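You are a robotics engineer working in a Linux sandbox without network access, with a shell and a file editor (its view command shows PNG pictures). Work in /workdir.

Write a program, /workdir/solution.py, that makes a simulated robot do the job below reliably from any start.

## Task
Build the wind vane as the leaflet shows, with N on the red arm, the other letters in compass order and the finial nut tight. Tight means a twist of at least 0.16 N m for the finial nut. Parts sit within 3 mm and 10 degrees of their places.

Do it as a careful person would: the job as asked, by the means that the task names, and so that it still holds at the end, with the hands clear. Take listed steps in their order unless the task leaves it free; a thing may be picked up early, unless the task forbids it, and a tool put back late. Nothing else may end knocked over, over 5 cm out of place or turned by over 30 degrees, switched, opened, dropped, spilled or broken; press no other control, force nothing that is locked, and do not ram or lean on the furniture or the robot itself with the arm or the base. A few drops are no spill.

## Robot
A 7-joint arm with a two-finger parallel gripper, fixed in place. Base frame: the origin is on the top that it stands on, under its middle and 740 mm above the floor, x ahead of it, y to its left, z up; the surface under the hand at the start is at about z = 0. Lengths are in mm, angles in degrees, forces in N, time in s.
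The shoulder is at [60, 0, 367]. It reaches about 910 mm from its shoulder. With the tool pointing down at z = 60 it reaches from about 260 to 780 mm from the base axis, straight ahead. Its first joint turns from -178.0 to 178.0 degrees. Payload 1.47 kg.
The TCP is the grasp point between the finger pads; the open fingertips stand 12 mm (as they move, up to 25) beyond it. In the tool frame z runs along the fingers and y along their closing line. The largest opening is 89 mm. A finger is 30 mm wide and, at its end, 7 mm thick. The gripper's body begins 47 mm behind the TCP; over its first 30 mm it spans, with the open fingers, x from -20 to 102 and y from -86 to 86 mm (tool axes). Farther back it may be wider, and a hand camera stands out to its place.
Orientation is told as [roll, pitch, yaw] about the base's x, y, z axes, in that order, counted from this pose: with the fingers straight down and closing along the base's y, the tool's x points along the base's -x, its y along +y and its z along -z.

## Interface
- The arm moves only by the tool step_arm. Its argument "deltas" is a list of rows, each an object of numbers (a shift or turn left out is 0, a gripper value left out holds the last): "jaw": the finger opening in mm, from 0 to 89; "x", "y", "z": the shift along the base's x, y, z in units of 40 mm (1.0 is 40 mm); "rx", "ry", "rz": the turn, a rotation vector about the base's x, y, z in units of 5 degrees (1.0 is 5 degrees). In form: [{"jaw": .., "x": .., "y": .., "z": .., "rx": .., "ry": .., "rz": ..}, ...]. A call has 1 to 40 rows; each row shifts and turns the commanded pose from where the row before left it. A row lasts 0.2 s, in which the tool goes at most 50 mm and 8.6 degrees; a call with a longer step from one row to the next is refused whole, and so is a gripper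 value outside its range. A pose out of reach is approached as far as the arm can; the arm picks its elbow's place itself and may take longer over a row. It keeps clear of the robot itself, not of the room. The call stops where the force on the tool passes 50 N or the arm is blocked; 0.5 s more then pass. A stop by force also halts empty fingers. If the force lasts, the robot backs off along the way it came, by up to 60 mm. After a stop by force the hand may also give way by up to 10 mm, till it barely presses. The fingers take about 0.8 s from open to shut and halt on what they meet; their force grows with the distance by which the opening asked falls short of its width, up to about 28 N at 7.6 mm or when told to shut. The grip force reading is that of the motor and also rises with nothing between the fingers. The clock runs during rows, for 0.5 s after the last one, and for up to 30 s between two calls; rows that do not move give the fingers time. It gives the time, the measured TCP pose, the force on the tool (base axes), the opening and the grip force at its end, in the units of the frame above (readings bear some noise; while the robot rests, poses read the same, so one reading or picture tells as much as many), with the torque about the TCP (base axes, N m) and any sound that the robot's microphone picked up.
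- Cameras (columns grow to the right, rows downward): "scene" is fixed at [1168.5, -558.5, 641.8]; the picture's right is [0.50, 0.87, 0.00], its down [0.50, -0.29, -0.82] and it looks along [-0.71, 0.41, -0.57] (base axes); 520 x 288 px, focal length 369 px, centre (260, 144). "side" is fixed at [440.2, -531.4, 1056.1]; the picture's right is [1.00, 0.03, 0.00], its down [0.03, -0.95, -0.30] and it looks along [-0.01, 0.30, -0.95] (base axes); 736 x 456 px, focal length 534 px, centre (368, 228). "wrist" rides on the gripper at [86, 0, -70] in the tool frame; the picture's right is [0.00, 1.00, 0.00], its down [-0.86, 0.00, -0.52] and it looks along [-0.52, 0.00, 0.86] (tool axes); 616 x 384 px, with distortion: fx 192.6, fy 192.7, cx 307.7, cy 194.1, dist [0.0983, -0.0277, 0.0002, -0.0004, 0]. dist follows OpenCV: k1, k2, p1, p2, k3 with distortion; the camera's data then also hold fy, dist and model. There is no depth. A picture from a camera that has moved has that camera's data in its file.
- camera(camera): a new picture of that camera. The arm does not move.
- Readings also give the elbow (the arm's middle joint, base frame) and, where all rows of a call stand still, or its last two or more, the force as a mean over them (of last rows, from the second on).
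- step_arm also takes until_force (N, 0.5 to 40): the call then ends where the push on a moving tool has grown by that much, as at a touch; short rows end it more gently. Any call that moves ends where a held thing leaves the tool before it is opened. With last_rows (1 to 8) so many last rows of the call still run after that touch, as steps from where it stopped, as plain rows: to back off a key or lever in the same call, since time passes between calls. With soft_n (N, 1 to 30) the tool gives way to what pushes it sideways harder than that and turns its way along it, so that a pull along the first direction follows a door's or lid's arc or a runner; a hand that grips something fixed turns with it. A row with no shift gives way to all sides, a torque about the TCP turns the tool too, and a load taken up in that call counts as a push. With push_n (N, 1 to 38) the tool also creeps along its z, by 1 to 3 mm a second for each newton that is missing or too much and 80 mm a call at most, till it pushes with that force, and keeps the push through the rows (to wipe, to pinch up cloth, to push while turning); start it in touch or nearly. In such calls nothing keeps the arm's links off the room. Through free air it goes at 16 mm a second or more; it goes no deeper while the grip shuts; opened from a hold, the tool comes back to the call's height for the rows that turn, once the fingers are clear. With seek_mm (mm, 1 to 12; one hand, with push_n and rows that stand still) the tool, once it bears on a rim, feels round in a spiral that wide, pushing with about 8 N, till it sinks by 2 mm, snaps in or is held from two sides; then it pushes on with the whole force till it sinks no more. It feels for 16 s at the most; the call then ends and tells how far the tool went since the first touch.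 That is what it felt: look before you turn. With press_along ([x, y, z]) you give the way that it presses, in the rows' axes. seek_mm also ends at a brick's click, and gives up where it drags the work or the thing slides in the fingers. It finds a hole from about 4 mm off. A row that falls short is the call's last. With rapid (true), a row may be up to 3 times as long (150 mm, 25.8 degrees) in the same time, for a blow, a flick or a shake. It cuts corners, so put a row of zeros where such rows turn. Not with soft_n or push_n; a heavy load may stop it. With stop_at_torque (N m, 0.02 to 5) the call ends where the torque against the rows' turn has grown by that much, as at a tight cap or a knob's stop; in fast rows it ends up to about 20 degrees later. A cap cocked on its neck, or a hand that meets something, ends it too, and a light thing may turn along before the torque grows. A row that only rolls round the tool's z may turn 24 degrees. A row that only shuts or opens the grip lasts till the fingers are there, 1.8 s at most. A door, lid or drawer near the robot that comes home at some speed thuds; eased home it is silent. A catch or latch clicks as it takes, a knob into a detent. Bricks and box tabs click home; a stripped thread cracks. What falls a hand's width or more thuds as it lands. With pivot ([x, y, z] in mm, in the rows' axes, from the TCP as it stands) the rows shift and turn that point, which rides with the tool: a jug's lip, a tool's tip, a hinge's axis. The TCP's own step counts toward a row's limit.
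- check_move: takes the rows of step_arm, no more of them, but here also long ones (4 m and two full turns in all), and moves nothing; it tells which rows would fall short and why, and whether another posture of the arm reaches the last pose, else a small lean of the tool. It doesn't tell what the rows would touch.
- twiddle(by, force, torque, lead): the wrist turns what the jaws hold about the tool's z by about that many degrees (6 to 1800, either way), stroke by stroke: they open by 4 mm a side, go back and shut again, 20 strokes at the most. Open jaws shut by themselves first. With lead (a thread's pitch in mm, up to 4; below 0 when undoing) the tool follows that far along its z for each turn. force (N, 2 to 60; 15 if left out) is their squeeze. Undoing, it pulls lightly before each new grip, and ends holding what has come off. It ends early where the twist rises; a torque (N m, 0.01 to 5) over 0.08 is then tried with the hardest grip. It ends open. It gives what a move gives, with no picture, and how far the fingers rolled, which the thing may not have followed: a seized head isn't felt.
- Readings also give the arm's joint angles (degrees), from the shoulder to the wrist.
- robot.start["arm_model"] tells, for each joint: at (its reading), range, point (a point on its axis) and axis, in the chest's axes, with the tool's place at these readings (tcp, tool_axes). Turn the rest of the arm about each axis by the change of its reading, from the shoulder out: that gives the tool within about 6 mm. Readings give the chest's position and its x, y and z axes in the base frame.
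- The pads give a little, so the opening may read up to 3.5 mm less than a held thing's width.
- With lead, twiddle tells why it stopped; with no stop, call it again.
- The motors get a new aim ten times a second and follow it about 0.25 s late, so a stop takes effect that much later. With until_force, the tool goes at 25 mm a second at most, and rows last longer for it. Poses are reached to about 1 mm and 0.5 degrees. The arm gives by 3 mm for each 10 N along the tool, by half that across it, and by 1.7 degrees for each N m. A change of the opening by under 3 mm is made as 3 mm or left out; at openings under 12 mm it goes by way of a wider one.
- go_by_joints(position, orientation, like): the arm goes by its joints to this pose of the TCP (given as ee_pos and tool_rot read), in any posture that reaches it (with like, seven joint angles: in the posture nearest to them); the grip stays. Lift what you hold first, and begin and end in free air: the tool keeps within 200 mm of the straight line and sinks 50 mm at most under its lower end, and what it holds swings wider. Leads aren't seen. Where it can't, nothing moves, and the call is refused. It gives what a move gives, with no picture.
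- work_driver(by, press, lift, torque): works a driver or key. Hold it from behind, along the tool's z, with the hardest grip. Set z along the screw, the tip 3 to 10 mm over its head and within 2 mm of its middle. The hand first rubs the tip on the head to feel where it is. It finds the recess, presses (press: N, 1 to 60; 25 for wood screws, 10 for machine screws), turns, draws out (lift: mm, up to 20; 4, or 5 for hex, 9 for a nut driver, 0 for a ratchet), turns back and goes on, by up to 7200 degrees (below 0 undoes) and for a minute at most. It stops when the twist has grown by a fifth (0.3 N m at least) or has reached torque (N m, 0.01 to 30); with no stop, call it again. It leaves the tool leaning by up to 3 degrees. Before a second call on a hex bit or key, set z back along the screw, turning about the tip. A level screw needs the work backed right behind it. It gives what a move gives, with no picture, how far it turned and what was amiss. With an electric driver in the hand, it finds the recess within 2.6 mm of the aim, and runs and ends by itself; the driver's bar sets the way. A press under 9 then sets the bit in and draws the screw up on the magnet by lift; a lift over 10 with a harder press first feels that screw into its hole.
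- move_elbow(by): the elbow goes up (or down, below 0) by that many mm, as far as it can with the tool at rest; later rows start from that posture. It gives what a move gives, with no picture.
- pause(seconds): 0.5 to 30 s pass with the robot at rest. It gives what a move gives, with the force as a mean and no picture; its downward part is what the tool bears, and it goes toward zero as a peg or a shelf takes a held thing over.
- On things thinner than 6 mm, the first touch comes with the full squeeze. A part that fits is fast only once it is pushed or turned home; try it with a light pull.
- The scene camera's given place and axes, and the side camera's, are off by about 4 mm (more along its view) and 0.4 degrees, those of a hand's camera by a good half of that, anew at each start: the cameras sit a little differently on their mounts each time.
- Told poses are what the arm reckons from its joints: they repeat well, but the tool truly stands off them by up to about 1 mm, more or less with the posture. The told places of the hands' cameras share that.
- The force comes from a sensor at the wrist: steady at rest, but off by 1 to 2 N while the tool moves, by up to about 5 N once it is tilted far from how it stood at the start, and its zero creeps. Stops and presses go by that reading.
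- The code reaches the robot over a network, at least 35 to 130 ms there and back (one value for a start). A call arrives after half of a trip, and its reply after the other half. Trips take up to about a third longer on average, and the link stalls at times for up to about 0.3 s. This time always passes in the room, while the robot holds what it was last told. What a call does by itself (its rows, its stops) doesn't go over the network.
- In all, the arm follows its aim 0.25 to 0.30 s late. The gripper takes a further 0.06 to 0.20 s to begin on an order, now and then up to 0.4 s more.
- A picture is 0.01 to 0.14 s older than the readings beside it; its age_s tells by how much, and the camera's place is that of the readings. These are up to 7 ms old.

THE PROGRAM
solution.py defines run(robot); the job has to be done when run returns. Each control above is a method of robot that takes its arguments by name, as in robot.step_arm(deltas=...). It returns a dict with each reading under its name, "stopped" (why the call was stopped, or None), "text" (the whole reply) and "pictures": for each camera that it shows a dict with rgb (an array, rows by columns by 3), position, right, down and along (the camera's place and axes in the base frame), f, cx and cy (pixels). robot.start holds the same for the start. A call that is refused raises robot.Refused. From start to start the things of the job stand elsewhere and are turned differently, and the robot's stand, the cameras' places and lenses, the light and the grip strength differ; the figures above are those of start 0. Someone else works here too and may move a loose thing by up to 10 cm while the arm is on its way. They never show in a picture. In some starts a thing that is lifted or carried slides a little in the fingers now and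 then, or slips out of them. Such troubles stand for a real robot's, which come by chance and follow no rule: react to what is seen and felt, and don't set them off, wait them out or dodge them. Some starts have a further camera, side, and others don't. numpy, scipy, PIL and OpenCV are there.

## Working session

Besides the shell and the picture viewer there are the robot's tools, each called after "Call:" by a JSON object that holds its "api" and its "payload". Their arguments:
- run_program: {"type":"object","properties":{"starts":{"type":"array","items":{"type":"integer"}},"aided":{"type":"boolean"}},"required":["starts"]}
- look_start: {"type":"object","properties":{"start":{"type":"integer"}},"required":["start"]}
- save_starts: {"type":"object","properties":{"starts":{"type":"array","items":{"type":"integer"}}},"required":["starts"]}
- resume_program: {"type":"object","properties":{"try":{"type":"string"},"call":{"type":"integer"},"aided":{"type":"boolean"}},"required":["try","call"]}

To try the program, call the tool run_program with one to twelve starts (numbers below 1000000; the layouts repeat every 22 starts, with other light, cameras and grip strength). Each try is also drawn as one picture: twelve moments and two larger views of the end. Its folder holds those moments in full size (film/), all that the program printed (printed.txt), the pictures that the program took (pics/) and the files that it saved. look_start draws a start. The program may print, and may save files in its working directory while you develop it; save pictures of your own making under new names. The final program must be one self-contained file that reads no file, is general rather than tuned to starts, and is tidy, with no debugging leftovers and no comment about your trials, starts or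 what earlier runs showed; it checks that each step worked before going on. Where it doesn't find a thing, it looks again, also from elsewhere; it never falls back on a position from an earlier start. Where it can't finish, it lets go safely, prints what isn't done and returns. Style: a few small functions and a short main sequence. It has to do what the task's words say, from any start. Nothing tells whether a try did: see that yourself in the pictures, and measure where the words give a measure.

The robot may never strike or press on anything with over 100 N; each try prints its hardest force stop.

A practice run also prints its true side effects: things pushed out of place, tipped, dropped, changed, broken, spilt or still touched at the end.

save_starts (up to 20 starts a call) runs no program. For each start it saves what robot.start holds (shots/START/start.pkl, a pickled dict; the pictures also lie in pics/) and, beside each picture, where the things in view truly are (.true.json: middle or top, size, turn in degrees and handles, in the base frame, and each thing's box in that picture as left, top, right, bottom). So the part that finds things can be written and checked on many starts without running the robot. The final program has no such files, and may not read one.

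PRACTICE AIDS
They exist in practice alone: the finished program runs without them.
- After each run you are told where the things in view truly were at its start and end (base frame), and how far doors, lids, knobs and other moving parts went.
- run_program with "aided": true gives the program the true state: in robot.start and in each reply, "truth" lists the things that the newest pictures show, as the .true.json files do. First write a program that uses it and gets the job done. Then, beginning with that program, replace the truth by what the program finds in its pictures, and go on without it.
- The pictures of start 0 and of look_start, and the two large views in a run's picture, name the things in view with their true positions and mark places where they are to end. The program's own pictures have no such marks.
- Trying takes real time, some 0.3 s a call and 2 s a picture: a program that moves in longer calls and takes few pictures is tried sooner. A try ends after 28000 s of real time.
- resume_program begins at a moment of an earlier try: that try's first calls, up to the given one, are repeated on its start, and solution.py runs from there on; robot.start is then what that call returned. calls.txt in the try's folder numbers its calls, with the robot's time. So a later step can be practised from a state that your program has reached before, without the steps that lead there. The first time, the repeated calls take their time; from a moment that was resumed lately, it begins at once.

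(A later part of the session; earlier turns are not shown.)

```bash
cd /workdir; cat src/00_head.py src/10_shapes.py src/20_reach.py
```

```text
"""Builds the wind vane of the leaflet.

Every thing on the bench has a model made of convex pieces, which is fitted to the hand
camera's pictures. Grasps and paths are planned against these models. Each part is looked at,
picked, looked at in the hand, felt onto its seat and looked at again. Lengths are in mm,
angles in degrees; a pose is a 4 x 4 matrix in the base frame.
"""
from collections import Counter, namedtuple
from contextlib import suppress
from functools import cache, cached_property
from itertools import product

import cv2
import numpy as np
from scipy.sparse.csgraph import dijkstra
from scipy.spatial import ConvexHull, cKDTree
from scipy.spatial.transform import Rotation

X, Y, Z = np.eye(3)
inverse, norm = np.linalg.inv, np.linalg.norm
RANDOM = np.random.default_rng(1)


class Trouble(Exception):
    """A step did not work out."""


# ---------------------------------------------------------------- poses

def unit(v):
    return v / (norm(v, axis=-1, keepdims=True) + 1e-12)


def spin(axis, degrees):
    """Rotation matrices about the x, y or z axis (0, 1, 2)."""
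    angle = np.radians(degrees)
    i, j = (axis + 1) % 3, (axis + 2) % 3
    R = np.zeros(np.shape(angle) + (3, 3))
    R[..., axis, axis] = 1
    R[..., i, i] = R[..., j, j] = np.cos(angle)
    R[..., j, i], R[..., i, j] = np.sin(angle), -np.sin(angle)
    return R


def pose(at=(0, 0, 0), R=np.eye(3)):
    T = np.zeros(np.broadcast_shapes(np.shape(at)[:-1], R.shape[:-2]) + (4, 4))
    T[..., :3, :3], T[..., :3, 3], T[..., 3, 3] = R, at, 1
    return T


def yawed(degrees):
    return pose(R=spin(2, degrees))


def shifted(T, by):
    return pose(by) @ T


def backed(tool, by):
    return tool @ pose(-by * Z)


def apply(T, points):
    return points @ T[..., :3, :3].swapaxes(-1, -2) + T[..., None, :3, 3]


def turn_matrix(vector):
    return Rotation.from_rotvec(vector, degrees=True).as_matrix()


def turn_between(A, B):
    """The rotation vector, in base axes, that turns pose A into pose B."""
    return Rotation.from_matrix(B[..., :3, :3] @ A[..., :3, :3].swapaxes(-1, -2)).as_rotvec(degrees=True)


def gap(A, B):
    """Distance and angle between two poses."""
    return norm(A[..., :3, 3] - B[..., :3, 3], axis=-1), norm(turn_between(A, B), axis=-1)


def heading(v):
    return np.degrees(np.arctan2(v[1], v[0]))


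def between(A, B, step, turn):
    """Evenly spaced poses from A (left out) to B."""
    count = int(np.ceil(max(*np.divide(gap(A, B), (step, turn)), 1)))
    shift, vector = B[:3, 3] - A[:3, 3], turn_between(A, B)
    return [pose(A[:3, 3] + t * shift, turn_matrix(t * vector) @ A[:3, :3])
            for t in np.arange(1, count + 1) / count]


# ---------------------------------------------------------------- models of the things

def box(x, y, z):
    return np.array(list(product(x, y, z)), float)


def lathe(*rings, sides=32):
    """A round solid about z from (radius, height) rings."""
    angles = np.arange(sides) * 2 * np.pi / sides
    return np.array([(r * np.cos(a), r * np.sin(a), z) for r, z in rings for a in angles])


def plate(outline, thickness):
    """A flat piece with its outline in x and z."""
    return np.array([(x, y * thickness / 2, z) for x, z in outline for y in (-1, 1)])


def strokes(*lines):
    """The pen strokes of a letter, with its foot."""
    nib = lathe((3, 0), sides=10)[:, :2]
    return [box((-15, 15), (-9, 9), (0, 16))] + [
        plate(np.vstack([nib + a, nib + b]), 5) for line in lines for a, b in zip(line, line[1:])]


def skin(piece, spacing):
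    """Points all over the surface of a convex piece."""
    points = []
    for corners in piece[ConvexHull(piece, qhull_options='QJ').simplices]:
        sides = norm(np.roll(corners, 1, 0) - np.roll(corners, 2, 0), axis=1)
        a, b, c = corners[np.argsort(sides)]
        u, v = np.meshgrid(*[np.linspace(0, 1, int(1.5 * s / spacing) + 2) for s in (sides.max(), sides.min())])
        points.append(a + u.reshape(-1, 1) * (b - a + v.reshape(-1, 1) * (c - b)))
    return thinned(np.vstack(points), spacing)


def thinned(points, spacing):
    return points[np.unique(np.round(points / spacing) @ [1, 1e3, 1e6], return_index=True)[1]]


PEG_RADIUS, TAB_RADIUS, ARM_TOP, MAST_FOOT, MAST_TOP = 18, 105, 14, 50, 146
PEG_ANGLES = (30, 150, 270)
TABS = {'N': (0, 1), 'E': (1, 0), 'W': (-1, 0), 'S': (0, -1)}
S_LINE = [(9.8 * np.cos(a), 7.8 + 7.9 * np.sin(a)) for a in np.radians(np.linspace(25, 245, 7))]
S_LINE = np.vstack([S_LINE, np.negative(S_LINE)[::-1]]) + (0, 34.5)
PEG = np.vstack([box((-3, 3), (-3, 3), (8, 17.5)), box((-2.1, 2.1), (-2.1, 2.1), [19.5])])
CUP = lathe((17.9, -1.5), *[(17.9 * np.cos(a), 17.9 * np.sin(a)) for a in np.radians([0, 15, 30, 45, 60, 75, 88])], sides=24)
PIECES = {
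    'N': strokes([(-11, 18), (-11, 51), (11, 18), (11, 51)]),
    'E': strokes([(10, 51), (-9, 51), (-9, 18), (10, 18)], [(-9, 34.5), (6, 34.5)]),
    'S': strokes(S_LINE),
    'W': strokes([(-15.6, 51), (-8, 18), (0, 44.3), (8, 18), (15.6, 51)]),
    'bearing': [lathe((12.9, 0.3), (12.9, 9.7)),
                *[lathe((r, -0.3 * i), (r, 10 + 0.3 * i)) for i, r in enumerate((9.8, 6.7, 4.3))]],
    'hub': [lathe((27.1, 0), (27.1, 8)), lathe((7.5, 8), (7.5, 22)), lathe((4.3, -0.3), (4.3, 22.3)),
            *[(PEG + PEG_RADIUS * X) @ spin(2, a).T for a in PEG_ANGLES]],
    'scoop': [box((-7.8, 7.8), (-7.6, 7.6), (0, 14)), box((-3.3, 3.3), (-3.3, 3.3), (-0.3, 14.3)),
              box((7, 38), (-2.7, 1.8), (5.1, 12.7)), CUP @ spin(0, -90).T + (51.7, -5.8, 18.9)],
    'cover': [lathe((27.2, 0), (27.2, 4.5), (11, 8)), lathe((9.6, 8), (9.6, 30)), lathe((4.5, 29), (4.5, 30.3))],
    'vane': [lathe((9.7, 0), (9.7, 22)), box((-42, 67), (-1.9, 1.9), (9.3, 14.3)),
             lathe((10.2, 67), (0.5, 103), sides=16) @ spin(1, 90).T + 11 * Z,
             plate([(-34, 12.6), (-46, 4.4), (-63, 1.4), (-87, 5.8), (-105, 12.3), (-105, 19.7),
                    (-90.5, 27), (-60.5, 32), (-44.5, 25)], 2.6),
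             plate([(-90.5, 27), (-85.3, 36), (-66, 41), (-60.5, 32)], 2.6),
             plate([(-105, 12.3), (-121, 3.8), (-116, 18.5), (-105, 19.7)], 2.6),
             plate([(-105, 12.3), (-116, 18.5), (-121.5, 34), (-105, 19.7)], 2.6)],
    'nut': [lathe((14.1, 4), (14.1, 14)), lathe((8.5, 0), (8.5, 4)), lathe((11.3, 14), (0.5, 28.6))],
    'cross': [box((-123, 123), (-15.5, 15.5), (0, 13.5)), box((-15.5, 15.5), (-123, 123), (0, 13.5)),
              lathe((43.4, 0), (43.4, 16)), lathe((15.2, 16), (11, MAST_FOOT)),
              lathe((4, MAST_FOOT), (4, MAST_TOP), sides=12),
              *[box((-6.4, 6.4), (-2.4, 2.4), (13, 25.4)) + np.multiply((*way, 0), TAB_RADIUS)
                for way in TABS.values()]],
    'board': [box((-55, 55), (-90, 90), (0, 12)),
              *[piece + y * Y for y in (-60, 0, 60)
                for piece in (box((-38, -32), (-3, 3), (12, 20)), box((-14, -6), (-12, 12), (12, 17)))]],
    'rest': [box((-100, 100), (-20, 20), (0, 12)), lathe((3.5, 12), (3.5, 24), sides=8) + 10 * X],
    'leaflet': [np.array([(x, y + back, z) for x in (-210, 210) for y, z in ((-97, 1), (54, 265))
                          for back in (0, 1)], float)],
    'stand': [box((-148, 143), (-138, 223), (62, 108)), lathe((115, 0), (115, 70)),
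              lathe((75, 100), (75, 420)) + (60, 0, 0), lathe((50, 100), (50, 900)) + (-110, 175, 0)],
    'walls': [box((-680, 680), (480, 485), (0, 170)), box((-700, -695), (-500, 500), (0, 900))],
}


def kind(name):
    return name.split()[0]


def without(things, *names):
    return {name: T for name, T in things.items() if name not in names}


@cache
def surface(name):
    size = np.ptp(np.vstack(PIECES[kind(name)]), axis=0)
    return np.vstack([skin(piece, np.clip(np.median(size) / 45, 2, 12)) for piece in PIECES[kind(name)]])


# ---------------------------------------------------------------- the robot's shape and reach

SHOULDER = np.array([60, 0, 367.])
UPPER, FORE, HAND = np.array([(52.5, 0, 293), (-77.5, 0, 342.5), (-76, 0, 246.8)])
JOINT_MIN = np.array([-168, -100, -168, 36, -168, -88, -168])
JOINT_MAX = np.array([168, 100, 168, 174, 168, 135, 168])
DOWN = np.diag([-1., 1, -1])


def frames(q):
    """The poses of the seven joints in the postures q; the last is the tool's."""
    R, at, found = np.eye(3), SHOULDER, []
    for i, link in enumerate((0 * Z, 0 * Z, 0 * Z, UPPER, FORE, 0 * Z, HAND)):
        at = at + R @ link
        R = R @ spin(2 - i % 2, q[..., i] + 180 * (i == 6))
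        found.append(pose(at, R))
    return np.stack(found, -3)


def postures(tool):
    """Postures that reach a pose, for many angles of the last joint."""
    q7 = np.arange(JOINT_MIN[6], JOINT_MAX[6], 3.)
    R6 = tool[:3, :3] @ spin(2, 180 - q7)
    span = tool[:3, 3] - R6 @ HAND - SHOULDER
    bend = ((span ** 2).sum(1) - UPPER @ UPPER - FORE @ FORE) / (2 * norm(UPPER) * norm(FORE))
    q4 = np.degrees(np.arccos(np.clip(bend, -1, 1)) + np.arccos(unit(UPPER) @ unit(FORE)))
    sin, _, cos = unit(spin(1, -q4) @ UPPER + FORE).T[..., None]
    u, y6 = unit(span), R6[:, :, 1]
    rise = (u * y6).sum(1, keepdims=True)
    across = unit(y6 - u * rise)
    share = -cos / sin * rise / np.sqrt(np.maximum(1 - rise ** 2, 1e-9))
    found = []
    for side, flip in product((1, -1), (1, -1)):
        aside = side * np.sqrt(np.clip(1 - share ** 2, 0, 1)) * np.cross(u, across)
        z4 = cos * u + sin * (share * across + aside)
        x4 = (u - cos * z4) / sin
        R4 = np.stack([x4, np.cross(z4, x4), z4], -1)
        R3, W = R4 @ spin(1, -q4), R4.swapaxes(1, 2) @ R6
        q1, q3 = np.arctan2(flip * R3[:, 1, 2], flip * R3[:, 0, 2]), np.arctan2(flip * R3[:, 2, 1], -flip * R3[:, 2, 0])
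        q5, q6 = np.arctan2(-W[:, 0, 1], W[:, 1, 1]), np.arctan2(-W[:, 2, 0], W[:, 2, 2])
        q2 = flip * np.arccos(np.clip(R3[:, 2, 2], -1, 1))
        q = np.column_stack([*np.degrees([q1, q2, q3]), q4, *np.degrees([q5, q6]), q7])
        found.append(q[(abs(bend) < 1) & (abs(share[:, 0]) < 1) & (slack(q) > 0)])
    return np.vstack(found)


def slack(q):
    """How far the joints are from their limits."""
    return np.minimum(q - JOINT_MIN, JOINT_MAX - q).min(-1)


def in_reach(tools):
    x, y, z = np.moveaxis(apply(inverse(tools), SHOULDER[None])[..., 0, :], -1, 0)
    return np.hypot(np.hypot(x, y) + HAND[0], z + HAND[2]) < 640


def track(q, goal):
    """The postures that q turn into when the tool goes to a goal nearby with the least motion."""
    for _ in range(3):
        F = frames(q)
        axes = np.stack([F[:, i, :3, 2 - i % 2] for i in range(7)], 1)
        J = np.dstack([np.cross(axes, F[:, 6:, :3, 3] - F[:, :, :3, 3]), 300 * axes])
        miss = np.hstack([goal[..., :3, 3] - F[:, 6, :3, 3], 300 * np.radians(turn_between(F[:, 6], goal))])
        q = q + np.degrees(J @ np.linalg.solve(J.swapaxes(1, 2) @ J + 25 * np.eye(6), miss[..., None]))[..., 0]
    return q


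def tip(opening):
    """How far the fingertips stand beyond the TCP."""
    return np.sqrt(55 ** 2 - (opening / 2 - 9) ** 2) - 29.6


def balls(x, y, z, radius):
    return np.array([(*at, radius) for at in product(x, y, z)], float)


BODY = np.vstack([
    balls((-16, 16), range(-32, 33, 8), [-49], 6), balls((-4, 4), (-32, -16, 0, 16, 32), [-65], 20),
    balls([0], (-16, 16), (-105, -130, -155, -180), 42),
    balls([-44], [0], (-100, -115), 22), balls([90], [0], [-83], 30), balls([60], [0], [-108], 22)])
LINKS = {2: np.vstack([balls([0], [0], [190], 68), balls([52], (-35, 35), [293], 70)]),
         3: np.vstack([balls([-77], [0], (40, 90, 140), 58), balls([-30], [-65], (0, 40, 80), 58)]),
         4: np.vstack([balls([0], [0], (-165, -125, -40, 0), 54), balls([0], [-55], (-110, -70, -30, 5), 52)]),
         6: balls([0], [0], (-215, -250, -280), 52)}


@cache
def hand_balls(opening):
    """The hand as balls in the tool's frame: rows of x, y, z and radius."""
    side, end, both = opening / 2, tip(opening), np.array([-1, 1])
    return np.vstack([
        BODY, balls(np.linspace(-12.5, 12.5, 6), both * (side + 3.5), end - 3.5 - 5 * np.arange(8), 3.5),
        balls((-3, 3), both * (side + 6.5), end - 17.5 - 7 * np.arange(5), 6.5),
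        balls([0], both * (side + 20), [end - 56], 15), balls([0], both * (0.7 * side + 41), (end - 68, end - 85), 15)])


def load_balls(name, held):
    points = thinned(apply(held, surface(name)), 7)
    return np.column_stack([points, np.full(len(points), 2)])


class Space:
    """The free room among some things, above a floor."""

    def __init__(self, things, floor=0):
        self.tree = cKDTree(np.vstack([apply(T, surface(name)) for name, T in things.items()]))
        self.floor = floor

    def room(self, poses, shape):
        """The gap round a shape of balls, for each of its poses; it is told up to 20 mm."""
        gaps = np.full(poses.shape[:-2], 20.)
        for group in filter(len, (shape[shape[:, 3] < 10], shape[shape[:, 3] >= 10])):
            centres = apply(poses, group[:, :3])
            near = self.tree.query(centres, distance_upper_bound=group[:, 3].max() + 20)[0]
            gaps = np.minimum(gaps, (np.minimum(near, centres[..., 2] - self.floor) - group[:, 3]).min(-1))
        return gaps

    def arm_room(self, q):
        F = frames(q)
        upper_arm = apply(F[..., 2, :, :], LINKS[2][:, :3])[..., None, :]
        body = apply(F[..., 6, :, :], BODY[::3, :3])[..., None, :, :]
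        return np.min([norm(upper_arm - body, axis=-1).min((-1, -2)) - 140,
                       *[self.room(F[..., i, :, :], shape) for i, shape in LINKS.items()]], 0)

    def ways(self, *path):
        """The postures from which the arm can follow a path, and how awkward each one is."""
        first = q = postures(path[0])
        ease = slack(q)
        for A, B in zip(path, path[1:] + path[-1:]):
            for goal in between(A, B, 30, 10) if len(q) else ():
                q = track(q, goal)
                ease = np.where(gap(frames(q)[:, 6], goal)[0] < 0.5, np.minimum(ease, slack(q)), 0)
            good = (ease > 0) & (self.arm_room(q) > 10)
            first, q, ease = first[good], q[good], ease[good]
        good = self.arm_room(first) > 10
        first, ease = first[good], ease[good]
        return first, 6 * np.maximum(20 - ease, 0) + 1.5 * np.maximum(abs(first[:, 1]) - 70, 0)


def joint_steps(a, b, degrees):
    """Evenly spaced postures from a (left out) to b."""
    count = int((abs(b - a) * (1, 1, 1, 1, 0.7, 0.7, 0.5)).max() / degrees) + 1
    return np.linspace(a, b, count + 1)[1:]


def route(space, shape, start, goals, awkward):
    """Postures that lead from start to one of the goals by free, straight moves of the joints."""
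    if not len(goals):
        raise Trouble('out of reach')
    weights, ends = np.array([1.2, 1.5, 1, 1, 0.7, 0.7, 0.4]), frames(np.array([start, goals[0]]))[:, 6, :2, 3]

    def room(q):
        """Away from both ends the hand also keeps above any part that may have been moved."""
        tools = frames(q)[:, 6]
        lowest = (apply(tools, shape[:, :3])[..., 2] - shape[:, 3]).min(-1)
        away = norm(tools[:, None, :2, 3] - ends, axis=-1).min(-1)
        return np.min([space.arm_room(q), space.room(tools, shape), lowest - np.minimum(0.7 * away - 30, 50)], 0)

    best = np.argsort(norm((goals - start) * weights, axis=1) + awkward)[:36:3]
    layers = [np.vstack([start, goals[best]])]
    for _ in range(5):
        layers.append(track(layers[-1], shifted(frames(layers[-1])[:, 6], 45 * Z)))
    mixed = layers[3][0] + RANDOM.random((300, 1)) * (RANDOM.choice(layers[3][1:], 300) - layers[3][0])
    vias = np.vstack([*layers[1:], mixed + RANDOM.normal(0, 22, mixed.shape)])
    nodes = np.vstack([layers[0], vias[(slack(vias) > -5) & (room(vias) > 18)]])
    margin = np.minimum(room(nodes) - 1.5, 12)
    lengths = norm((nodes[:, None] - nodes) * weights, axis=2) + 20
    checked = set()
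    for _ in range(400):
        far, before = dijkstra(lengths, indices=0, return_predecessors=True)
        path = [1 + np.argmin(far[1:1 + len(best)] + awkward[best])]
        if np.isinf(far[path[0]]):
            break
        while path[0]:
            path.insert(0, before[path[0]])
        for a, b in set(zip(path, path[1:])) - checked:
            checked.add((a, b))
            steps = joint_steps(nodes[a], nodes[b], 1.2)
            if any((room(part) < min(margin[[a, b]])).any() for part in (steps[::-6], steps)):
                lengths[a, b] = 0
        if lengths[path[:-1], path[1:]].all():
            return nodes[path]
    raise Trouble('no free way for the arm')
```

```bash
cd /workdir; cat src/30_grips.py src/35_seats.py
```

```text
# ---------------------------------------------------------------- ways to hold and to move a part

# tool: its pose in the frame of the held part; aim: the same before the jaws have squared the part up.
Hold = namedtuple('Hold', 'tool aim width opening cost')
Plan = namedtuple('Plan', 'hold place')


def round_sites(height, width, depths, cost=0):
    return [(height * Z, spin(2, a) @ Y, width, depths, cost) for a in range(0, 180, 15)]


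def letter_sites(width):
    return [(34 * Z, Y, 5, (14, 9, 4), 0), (10 * Z, Y, 18, (6, 4), 10), (10 * Z, X, 30, (6, 4), 15),
            *[(46 * Z, X, width, (8,), 40)] * (width > 0)]


# Where a part can be pinched: middle, closing line, width, how deep the pads go (best first), cost.
SITES = {
    'N': letter_sites(28), 'E': letter_sites(25), 'W': letter_sites(0), 'S': letter_sites(25),
    'bearing': round_sites(5.2, 26, (3.5,)),
    'hub': round_sites(5.2, 54, (3.5,)),
    'scoop': [(7 * Z, Y, 15, (5, 3.5), 0), (7 * Z, Z, 14, (5, 3.5), 0), ((21, 0, 9), Z, 7.6, (4,), 20),
              *[((51.7, y, 18.9), spin(1, a) @ X, 35.6, depths, cost + abs(a)) for a in (-60, -30, 0, 12, 24, 60, 90)
                for y, depths, cost in ((-5.5, (7, 5.5, 4), 5), (-2.5, (3,), 65))]],
    'cover': round_sites(19, 19, (8, 5)) + round_sites(2, 54, (7, 3.5), 30),
    'vane': [(12 * Z, Y, 20, (8, 4), 0), (17.5 * Z, Y, 20, (4,), 25), (11 * Z, Z, 22, (6, 4), 20), (20 * Z, X, 20, (3.5,), 50)],
    'nut': round_sites(9, 28, (6, 4)),
}
FIRM, HOVER = 62, 45


@cache
def holds(part):
    """All holds of a kind of part in which only the pads touch it, as arrays."""
    own, found = Space({part: pose()}, -np.inf), []
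    for middle, across, width, depths, cost in SITES[part]:
        ahead = unit(np.cross(across, np.cross(across, Z + 1e-6 * X)))
        for sign, side, depth in product((1, -1), (0, -6, 6, -10, 10, -12.5, 12.5), depths):
            axes = np.column_stack([np.cross(sign * across, ahead), sign * across, ahead])
            tools = pose(middle, axes @ spin(1, np.arange(0, 360, 10))) @ pose((side, 0, depth - tip(width)))
            tools = tools[own.room(tools, hand_balls(width + 3)) > 1]
            found += [(T, T, width, width + 12, cost + abs(side) + 2 * (depths[0] - depth)) for T in tools]
    return Hold(*map(np.array, zip(*found)))


def some(options, rows):
    return Hold(*[column[rows] for column in options])


def with_skewed(part, lying):
    """The holds of a part, and those that come at a thin place askew, so that the jaws turn it."""
    options = [holds(part)]
    thin = some(options[0], options[0].width < 10)
    pinch = (thin.tool @ pose(18 * Z))[:, :3, 3]
    for turn in (-36, -18, 18, 36):
        aims = pose(pinch, turn_matrix(turn * lying[2, :3])) @ shifted(thin.tool, -pinch)
        skewed = thin._replace(aim=aims, opening=thin.opening + 24, cost=thin.cost + 40 + abs(turn))
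        options.append(some(skewed, Space({part: pose()}, -np.inf).room(aims, hand_balls(40)) > 2))
    return Hold(*map(np.concatenate, zip(*options)))


def lean(tools):
    return np.degrees(np.arccos(np.clip(-tools[..., 2, 2], -1, 1)))


def pose_cost(tools):
    """Low for a tool that stands steeply, with level pads and its camera above; endless out of reach."""
    cost = lean(tools) ** 2 / 120 + 25 * abs(tools[..., 2, 1]) + 30 * np.maximum(-tools[..., 2, 0], 0)
    return np.where(in_reach(tools) & (lean(tools) < 72), cost, np.inf)


def squeeze_cost(space, tools, options):
    """Low for holds with room for the hand, both open and shut; endless for those without."""
    cost = np.full(len(tools), np.inf)
    for width, opening in set(zip(options.width, options.opening)):
        rows = np.flatnonzero((options.width == width) & (options.opening == opening))
        for shape, least in ((BODY, 5), (hand_balls(width), 1), (hand_balls(opening), 1)):
            room = space.room(tools[rows], shape)
            rows, room = rows[room > least], room[room > least]
        cost[rows] = 5 * np.maximum(5 - room, 0)
    return cost


def passable(space, hold, path):
    """Whether the open hand and the arm can follow a path."""
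    swept = np.array([tool for A, B in zip(path, path[1:]) for tool in between(A, B, 10, 10)])
    return space.room(swept, hand_balls(hold.opening)).min() > 1 and len(space.ways(*path)[0]) > 0


def pick_path(space, name, hold, lying):
    """The way to a hold and on with the part: straight up, or else back from under something. None without one."""
    tool, load = lying @ hold.aim, load_balls(name, inverse(hold.aim))
    lifted = shifted(tool, 14 * Z)
    ends = sorted([shifted(tool, HOVER * Z), backed(lifted, HOVER)],
                  key=lambda end: -min(space.room(np.array(between(lifted, end, 8, 8)), load).min(), 0))
    paths = [(backed(tool, HOVER), tool, lifted, end) for end in ends]
    return next((path for path in paths if passable(space, hold, path)), None)


def place_path(tool, drop):
    return shifted(tool, drop * Z), tool, backed(tool, HOVER)


def usable(space, options, lying):
    """The holds that the hand has room for where the part lies."""
    options = some(options, np.isfinite(pose_cost(lying @ options.aim)))
    tools = lying @ options.aim
    options = options._replace(cost=options.cost + pose_cost(tools) + squeeze_cost(space, tools, options))
    return some(options, np.isfinite(options.cost))


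def best_plan(things, name, options, places, drop, extra=0, suits=lambda spot: True):
    """The best pair of a hold and a place that the arm can manage, or None. A part not among the things is in hand."""
    space = Space(without(things, name))
    options = usable(space, options, things[name]) if name in things else options
    pickable = cache(lambda row: name not in things or pick_path(space, name, some(options, row), things[name]))
    cost = options.cost[:, None] + extra + np.array([pose_cost(place @ options.tool) for place in places]).T
    for _ in range(8):
        rows, spots = np.unravel_index(np.argsort(cost, axis=None)[:min(np.isfinite(cost).sum(), 1500)], cost.shape)
        tools = places[spots] @ options.tool[rows]
        total, cost[rows, spots] = cost[rows, spots] + squeeze_cost(space, tools, some(options, rows)), np.inf
        while np.isfinite(total).any():
            i = total.argmin()
            hold, spot = some(options, rows[i]), spots[i]
            alike = np.less(np.transpose(gap(hold.aim, options.aim)), (7, 5)).all(1)
            if not pickable(rows[i]):
                cost[alike] = total[alike[rows]] = np.inf
            elif not passable(space, hold, place_path(tools[i], drop)):
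                cost[alike, spot] = total[alike[rows] & (spots == spot)] = np.inf
            elif not suits(spot):
                cost[:, spot] = total[spots == spot] = np.inf
            else:
                return Plan(hold, places[spot])


# ---------------------------------------------------------------- where the parts go

STEPS = ['N', 'E', 'W', 'S', 'bearing', 'hub', 'scoop 1', 'scoop 2', 'scoop 3', 'cover', 'vane', 'nut']
HEIGHTS = {'bearing': 50, 'hub': 60, 'cover': 82, 'vane': 112, 'nut': 134}
TURNS = {**dict.fromkeys('NES', [0]), 'W': [0, 180], 'hub': [0, 120, 240], 'vane': [0]}
CLEAR, THREAD, FORK, NUT_TORQUE = 10, 12, 13, 0.22
BENCH = (-500, 540), (-240, 390)


def carrier(name):
    return 'hub' if kind(name) == 'scoop' else 'cross'


def seats(things, name):
    """The poses in which a part may end, as the leaflet shows it."""
    if kind(name) == 'scoop':
        pegs = things['hub'] @ yawed(PEG_ANGLES) @ pose((PEG_RADIUS, 0, 8))
        others = np.array(list(without(things, name).values()))
        return np.array([peg for peg in pegs if gap(peg, others)[0].min() > 10])
    at = (*np.multiply(TABS[name], TAB_RADIUS), ARM_TOP) if name in TABS else HEIGHTS[name] * Z
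    return things['cross'] @ pose(at, spin(2, TURNS.get(name, range(0, 360, 30))))


def sits(things, name):
    """Whether a part stands on its seat; the hub and what it carries may have turned about the mast."""
    T = inverse(things['cross']) @ things[name]
    if name in TABS:
        return np.less(gap(things[name], seats(things, name)), [[3], [10]]).all(0).any()
    place = (PEG_RADIUS, HEIGHTS['hub'] + 8) if carrier(name) == 'hub' else (0, HEIGHTS[name])
    return norm(np.subtract((norm(T[:2, 3]), T[2, 3]), place)) < 3 and T[2, 2] > np.cos(np.radians(10))


def distance(T, name, U, other):
    return cKDTree(apply(T, surface(name))).query(apply(U, surface(other)))[0].min()


def entry(name):
    """How far above its seat a part first meets its tab, its peg or the mast."""
    return MAST_TOP - HEIGHTS[name] if name in HEIGHTS else 11.5


def direct_plan(things, name):
    """A plan that takes a part from where it lies onto its seat; bearing and nut only need starting."""
    options, places, drop = holds(kind(name)), seats(things, name), entry(name)
    options = some(options, options.cost < FIRM)
    if name in ('bearing', 'nut'):
        places, drop = shifted(places, (drop - 3) * Z), 3
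    if name == 'nut':
        options = some(options, (options.tool[:, 2, 2] < -0.999) & (norm(options.tool[:, :2, 3], axis=1) < 0.1))
    return best_plan(things, name, options, places, drop + CLEAR)


def free_spots(things, name, near):
    """A few clear places on the bench within easy reach."""
    spots = patch(things['cross'], (-480, 480), (-170, 190), 20).reshape(-1, 3)
    room = Space(without(things, name)).tree.query(spots)[0] - min(bounds(name)[1], 90)
    cost = abs(norm(spots, axis=1) - 500) + 6 * np.maximum(60 - room, 0) + 0.2 * norm(spots - near, axis=1)
    cost[norm(spots - things['cross'][:3, 3], axis=1) < 170] = np.inf
    chosen = []
    for _ in range(3):
        chosen.append(spots[cost.argmin()])
        cost[norm(spots - chosen[-1], axis=1) < 120] = np.inf
    return chosen


def attitudes(part):
    """Turns in which a part can be let go on the bench, and their costs; it settles into the first."""
    if part == 'scoop':
        return [(spin(0, -roll) @ spin(2, pitch), abs(roll - 90) + abs(pitch))
                for roll, pitch in [(90, 0), (90, 40), (90, -40), (45, 0), (135, 0), (0, 0), (180, 0)]]
    tilts = range(0, 360, 30) if part in ('bearing', 'hub', 'cover') else ()
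    return [(np.eye(3), 0)] + [(spin(0, 45) @ spin(2, a), 60) for a in tilts]


def bench_places(things, name, lying):
    """Poses in which to set a part down, righted or as it lies; their costs; and which of them each settles into."""
    def laid(R, spot):
        points = surface(name) @ R.T
        return pose(spot - (*(R @ bounds(name)[0])[:2], points[:, 2].min()), R)

    turns, costs = zip(*attitudes(kind(name)), (lying[:3, :3], 130))
    places = np.array([laid(spin(2, yaw) @ R, spot) for spot in free_spots(things, name, lying[:3, 3])
                       for yaw in range(0, 360, 30) for R in turns])
    spots = np.arange(len(places))
    return places, np.resize(costs, len(places)), spots - spots % len(turns) % (len(turns) - 1)


def staging_plan(things, name, onward=direct_plan):
    """A plan that sets a part down within easy reach, so that onward, if given, finds a plan from there."""
    places, costs, settles = bench_places(things, name, things[name])
    good = cache(lambda settled: not onward or onward({**things, name: places[settled]}, name))
    return best_plan(things, name, with_skewed(kind(name), things[name]), places, 2 * CLEAR, costs,
                     lambda spot: good(settles[spot]))


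def parking_plan(things, name, hold, lying):
    """A plan that sets the held part down."""
    places, costs, _ = bench_places(things, name, lying)
    return best_plan(things, name, Hold(*map(np.array, zip(hold))), places, 2 * CLEAR, costs)
```

```bash
cd /workdir; cat src/40_arm.py src/45_viewpoints.py src/50_fit.py
```

```text
# ---------------------------------------------------------------- driving the arm

class Arm:
    """The arm with its newest readings."""

    def __init__(self, robot):
        self.robot = robot
        self.note(robot.start)

    def note(self, reply):
        """Takes the readings of a reply and tells why its call was stopped, if it was."""
        turn = Rotation.from_euler('xyz', reply['tool_rot'], degrees=True).as_matrix()
        self.tool = pose(reply['ee_pos'], turn @ DOWN)
        self.joints = np.array(reply['joint angles'])
        self.opening, self.force = reply['gripper_width'], np.array(reply['wrist_force'])
        self.reply = reply
        return reply['stopped']

    def rows(self, goal, step):
        count = min(len(between(self.tool, goal, step, 6)), 40)
        change = np.r_[(goal - self.tool)[:3, 3] / 40, turn_between(self.tool, goal) / 5] / count
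        return [dict(zip(('x', 'y', 'z', 'rx', 'ry', 'rz'), change.tolist()))] * count

    def move(self, goal, step=20, **options):
        """Goes straight to a pose."""
        return self.note(self.robot.step_arm(deltas=self.rows(goal, step), **options))

    def nudge(self, *shifts):
        """Shifts the aim a little, step by step, and rests, so that the force reads true."""
        rows = [dict(zip('xyz', np.divide(shift, 40).tolist())) for shift in shifts]
        return self.note(self.robot.step_arm(deltas=rows + [{}, {}]))

    def rest(self):
        """The force that the sensor reads at rest."""
        self.nudge()
        return self.force

    def circle(self, radius):
        angles = np.linspace(0, 2 * np.pi, 11)
        ring = radius * np.column_stack([np.cos(angles), np.sin(angles), 0 * angles])
        return self.nudge(*np.diff([0 * Z, *ring, 0 * Z], axis=0))

    def jaws(self, opening):
        return self.note(self.robot.step_arm(deltas=[{'jaw': float(min(opening, 89))}]))

    def empty(self):
        return self.opening < 2

    def holds(self, hold):
        return abs(self.opening - hold.width) < min(4, hold.width / 2)

    def hop(self, q):
        """Goes by the joints to a posture nearby."""
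        goal = frames(q)[6]
        angles = Rotation.from_matrix(goal[:3, :3] @ DOWN).as_euler('xyz', degrees=True)
        return self.note(self.robot.go_by_joints(position=goal[:3, 3].tolist(), orientation=angles.tolist(),
                                                 like=q.tolist()))

    def travel(self, space, shape, *path):
        """Goes round everything to the start of a path, in a posture that can follow it."""
        for stride in (45, 30, 20, 12):
            nodes = route(space, shape, self.joints, *space.ways(*path))
            with suppress(self.robot.Refused):
                for a, b in zip(nodes, nodes[1:]):
                    for q in joint_steps(a, b, stride):
                        if stop := self.hop(q):
                            raise Trouble(stop)
                return
        raise Trouble('the robot refuses every way')


def viewpoints(space, arm, mount, target, way, distance):
    """Tool poses from which the hand camera sees a target from about that way and distance, the best first."""
    count = 3000
    ways = unit(unit(way) + RANDOM.normal(0, 0.9, (count, 3)) * RANDOM.random((count, 1)))
    farther = 1 + 0.9 * RANDOM.random(count) ** 2
    right = unit(np.cross(ways, RANDOM.normal(size=(count, 3))))
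    axes = np.stack([right, np.cross(right, ways), -ways], -1) @ spin(0, RANDOM.uniform(-22, -4, count))
    eyes = target + ways * distance * farther[:, None]
    tools = pose(eyes, axes) @ inverse(mount)
    cost = np.degrees(np.arccos(ways @ unit(way))) + 70 * (farther - 1) + lean(tools) ** 2 / 150
    cost += 0.06 * gap(tools, arm.tool)[1]
    rows = np.flatnonzero(in_reach(tools) & (ways[:, 2] > 0.3))
    rows = rows[np.argsort(cost[rows])[:600]]
    rows = rows[space.room(tools[rows], hand_balls(round(arm.opening))) > 15]
    sight = np.linspace(eyes[rows], target + 50 * ways[rows], 16)
    rows = rows[space.tree.query(sight, distance_upper_bound=8)[0].min(0) > 7]
    found = []
    for i in rows:
        q, awkward = space.ways(tools[i])
        if len(q):
            found.append((cost[i] + 0.08 * (norm(q - arm.joints, axis=1) + awkward).min(), i))
        if len(found) == 6:
            break
    return [tools[i] for _, i in sorted(found)]


# ---------------------------------------------------------------- fitting models to pictures

Match = namedtuple('Match', 'points pull miss weight support')


def hand_pieces(opening):
    side, end = opening / 2, tip(opening)
    finger = [box((-17, 17), (side, side + 8), (end - 45, end + 1)), box((-13, 13), (side + 2, side + 15), (end - 45, end - 9)),
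              np.vstack([box((-20, 20), (side + 2, side + 20), [end - 26]), box((-20, 20), (8, 0.7 * side + 62), [-60])])]
    return [*finger, *[piece * (1, -1, 1) for piece in finger], box((-40, 40), (-60, 60), (-160, -45))]


@cache
def faces(part, opening=0):
    """The planes of each piece of a model."""
    return [np.unique(ConvexHull(piece).equations.round(4), axis=0)
            for piece in (hand_pieces(opening) if part == 'hand' else PIECES[part])]


@cache
def edges(part):
    """Short stretches of a model's edges: middle, span and the normals of the faces on both sides."""
    spacing, rows = max(1.5, np.median(np.ptp(np.vstack(PIECES[part]), axis=0)) / 50), []
    for piece in PIECES[part]:
        hull = ConvexHull(piece)
        for i, k in product(range(len(hull.simplices)), range(3)):
            normals = hull.equations[[i, hull.neighbors[i, k]], :3]
            if i < hull.neighbors[i, k] and normals[0] @ normals[1] < 0.9999:
                a, b = piece[np.delete(hull.simplices[i], k)]
                count = int(norm(b - a) / spacing) + 1
                rows += [(a + (t + 0.5) / count * (b - a), (b - a) / count, *normals) for t in range(count)]
    rows = np.array(rows)
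    for planes, (out, back) in product(faces(part), ((2, 3), (3, 2))):
        beside = rows[:, 0] + 0.5 * rows[:, out] - 0.15 * rows[:, back]
        rows = rows[(beside @ planes[:, :3].T + planes[:, 3]).max(1) > 0]
    return rows


def covered(points, eye, T, pieces):
    """Which points a thing at pose T hides from the eye."""
    hidden, ends = np.zeros(len(points), bool), apply(inverse(T), np.vstack([points, eye]))
    for planes in pieces:
        heights = ends @ planes[:, :3].T + planes[:, 3] + 0.3
        near, far = heights[:-1], heights[-1]
        t = near / (near - far + 1e-9)
        enter = np.where(near > 0, np.where(far > 0, 2, t), 0).max(1)
        hidden |= enter < np.where((near <= 0) & (far > 0), t, 1).min(1)
    return hidden


def camera_pose(picture):
    return pose(picture['position'], np.column_stack([picture[axis] for axis in ('right', 'down', 'along')]))


class View:
    """A picture of the hand camera, freed of its distortion."""
    ZOOM = 1.5

    def __init__(self, picture, tool, opening):
        K = np.array([[picture['f'], 0, picture['cx']], [0, picture['fy'], picture['cy']], [0, 0, 1]])
        self.size = np.multiply(picture['rgb'].shape[1::-1], self.ZOOM).astype(int)
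        self.focal, self.centre = self.ZOOM * picture['f'], self.ZOOM * K[:2, 2]
        lens = np.column_stack([self.focal * X, self.focal * Y, (*self.centre, 1)])
        maps = cv2.initUndistortRectifyMap(K, np.array(picture['dist']), None, lens, self.size, cv2.CV_32FC1)
        self.rgb = cv2.remap(picture['rgb'], *maps, cv2.INTER_CUBIC, borderMode=cv2.BORDER_REPLICATE)
        self.valid = cv2.erode(cv2.remap(np.ones(picture['rgb'].shape[:2], np.uint8), *maps, cv2.INTER_NEAREST),
                               np.ones((7, 7)), borderValue=0)
        self.tool, self.opening, self.masks = tool, opening, {}
        self.camera = camera_pose(picture)

    @cached_property
    def slopes(self):
        return [cv2.Scharr(self.rgb, cv2.CV_16S, *way) for way in ((1, 0), (0, 1))]

    @cached_property
    def tints(self):
        """Hue, strength, lightness and redness of the pixels; the teal of the bench sets the white balance."""
        logs = np.log(np.float32(self.rgb) + 8)
        some = logs[::4, ::4][self.valid[::4, ::4] > 0]
        teal = (some[:, 1:] - some[:, :1]).min(1) > 0.1
        red, green, blue = cv2.split(logs - np.median(some[teal] if teal.any() else some, 0))
        redness = red - green - 0.42
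        strength, hue = cv2.cartToPolar(redness, green - blue - 0.05, angleInDegrees=True)
        return np.dstack([(hue + 90) % 360 - 90, strength, green, redness])

    @cached_property
    def bench(self):
        """The pixels within the outline of the bench top."""
        teal = cv2.morphologyEx(self.coloured(['teal']) * self.valid, cv2.MORPH_OPEN, np.ones((5, 5)))
        blobs = [blob for blob in cv2.findContours(teal, cv2.RETR_EXTERNAL, cv2.CHAIN_APPROX_SIMPLE)[0]
                 if cv2.contourArea(blob) > 2000]
        return cv2.fillConvexPoly(teal, cv2.convexHull(np.vstack(blobs)), 1) > 0 if blobs else teal > 0

    def coloured(self, colours):
        for colour in set(colours) - set(self.masks):
            self.masks[colour] = cv2.inRange(self.tints, *zip(*TINTS[colour])) > 0
        return np.any([self.masks[colour] for colour in colours], 0)

    def project(self, points):
        local = apply(inverse(self.camera), points)
        return self.focal * local[..., :2] / np.maximum(local[..., 2:], 1) + self.centre

    def sees(self, points, things):
        """Which points are in the picture and not hidden."""
        seen, eye = sample(self.valid, self.project(points)[None])[0] > 0, self.camera[:3, 3]
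        seen[seen] = ~covered(points[seen], eye, self.tool, faces('hand', round(self.opening)))
        for name, T in things.items():
            middle, radius = bounds(name)
            rays, line = points[seen] - eye, apply(T, middle[None])[0] - eye
            near = np.flatnonzero(seen)[norm(np.cross(unit(rays), line), axis=1) < radius]
            if len(near):
                seen[near] = ~covered(points[near], eye, T, faces(kind(name)))
        return seen

    def outline(self, name, T, things):
        """The stretches of a thing's edges that show in the picture."""
        rows = edges(kind(name))
        facing = np.einsum('nk,njk->nj', unit(apply(inverse(T), self.camera[None, :3, 3]) - rows[:, 0]), rows[:, 2:])
        rim = (facing[:, 0] > 0) != (facing[:, 1] > 0)
        crease = (facing.min(1) > 0.1) & ((rows[:, 2] * rows[:, 3]).sum(1) < 0.8)
        rows = rows[rim | crease]
        return rows[self.sees(apply(T, rows[:, 0]), {**things, name: T})]

    def match(self, rows, T, reach):
        """Looks across each stretch, within reach (pixels), for the edge in the picture."""
        points = apply(T, rows[:, 0])
        at = self.project(points)
        span = self.project(apply(T, rows[:, 0] + rows[:, 1])) - at
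        along, steps = unit(span), np.arange(-int(2 * reach) - 2, int(2 * reach) + 3)
        across = along[:, ::-1] * (1, -1)
        slope = np.stack([sample(image, at[:, None] + steps[:, None] * across[:, None]) for image in self.slopes], -1) / 32
        height, slant = [norm(np.einsum('nsck,nk->nsc', slope, way), axis=2) for way in (across, along)]
        before, peak, after = height[:, :-2], height[:, 1:-1], height[:, 2:]
        miss = steps[1:-1] + 0.5 * (after - before) / np.maximum(2 * peak - before - after, 1e-6)
        clear = np.maximum(peak - slant[:, 1:-1], 0) * (peak >= np.maximum(before, after))
        worth = clear / (clear + 6) * np.exp(-0.5 * np.minimum(miss / reach, 9) ** 2)
        best = np.arange(len(rows)), worth.argmax(1)
        local = apply(inverse(self.camera), points)
        pull = np.column_stack([across, -(across * local[:, :2]).sum(1) / local[:, 2]]) * self.focal / local[:, 2:]
        return Match(points, pull @ self.camera[:3, :3].T, miss[best].clip(-50, 50), worth[best], norm(span, axis=1))


def sample(image, at):
    return cv2.remap(image, np.float32(at), None, cv2.INTER_LINEAR) if at.size else np.zeros(at.shape[:2] + image.shape[2:])


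@cache
def bounds(name):
    """Middle and radius of a ball round a thing."""
    corners = np.vstack(PIECES[kind(name)])
    middle = (corners.min(0) + corners.max(0)) / 2
    return middle, norm(corners - middle, axis=1).max()


def middle_of(name, T):
    return apply(T, bounds(name)[0][None])[0]


def levers(points, pull, about):
    """How a shift (mm) and a turn (degrees) about a point move the edges across the picture."""
    return np.hstack([pull, np.radians(np.cross(points - about, pull))])


def twisted(T, twist, about):
    return pose(about + twist[:3], turn_matrix(twist[3:])) @ shifted(T, -about)


def fit(views, name, T, things, doubt, reach, axes=np.eye(3)):
    """Fits a thing's edges to the pictures. doubt: how far shift and turn may be off, for each of the axes.

    Returns the pose and the share of its outline that the pictures bear out."""
    start, about, twist = T, middle_of(name, T), np.zeros(6)
    scale = np.kron(np.eye(2), axes) / doubt
    stiffness = scale @ scale.T
    for turn, width in enumerate(np.geomspace(reach, 1.1, 9)):
        if turn % 3 == 0:
            outlines = [view.outline(name, T, things) for view in views]
        found = Match(*map(np.concatenate, zip(*[view.match(rows, T, width) for view, rows in zip(views, outlines)])))
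        J, weight = levers(found.points, found.pull, middle_of(name, T)), found.weight * found.support / (4 * width ** 2)
        twist += np.linalg.solve(J.T * weight @ J + stiffness, J.T * weight @ found.miss - stiffness @ twist)
        T = twisted(start, twist, about)
    return T, found.weight @ found.support / (found.support.sum() + 20)


def calibrate(views, name, T, things):
    """Finds how the camera sits on its mount, from pictures of one upright thing. Returns that and its pose."""
    told, start, about, twist = [view.camera for view in views], T, middle_of(name, T), np.zeros(12)
    stiffness = np.diag(np.power([10, 10, 0.5, 0.1, 0.1, 5, 3, 3, 4, 0.4, 0.4, 0.4], -2.))
    for width in np.geomspace(6, 1.1, 12):
        normal, pull = stiffness.copy(), -stiffness @ twist
        for view in views:
            found, C = view.match(view.outline(name, T, things), T, width), view.camera
            J = np.hstack([levers(found.points, found.pull, middle_of(name, T)),
                           -levers(found.points, found.pull, C[:3, 3]) @ np.kron(np.eye(2), C[:3, :3])])
            weight = found.weight * found.support / (4 * width ** 2)
            normal, pull = normal + J.T * weight @ J, pull + J.T * weight @ found.miss
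        twist += np.linalg.solve(normal, pull)
        T, error = twisted(start, twist[:6], about), pose(twist[6:9], turn_matrix(twist[9:]))
        for view, camera in zip(views, told):
            view.camera = camera @ error
    return error, T
```

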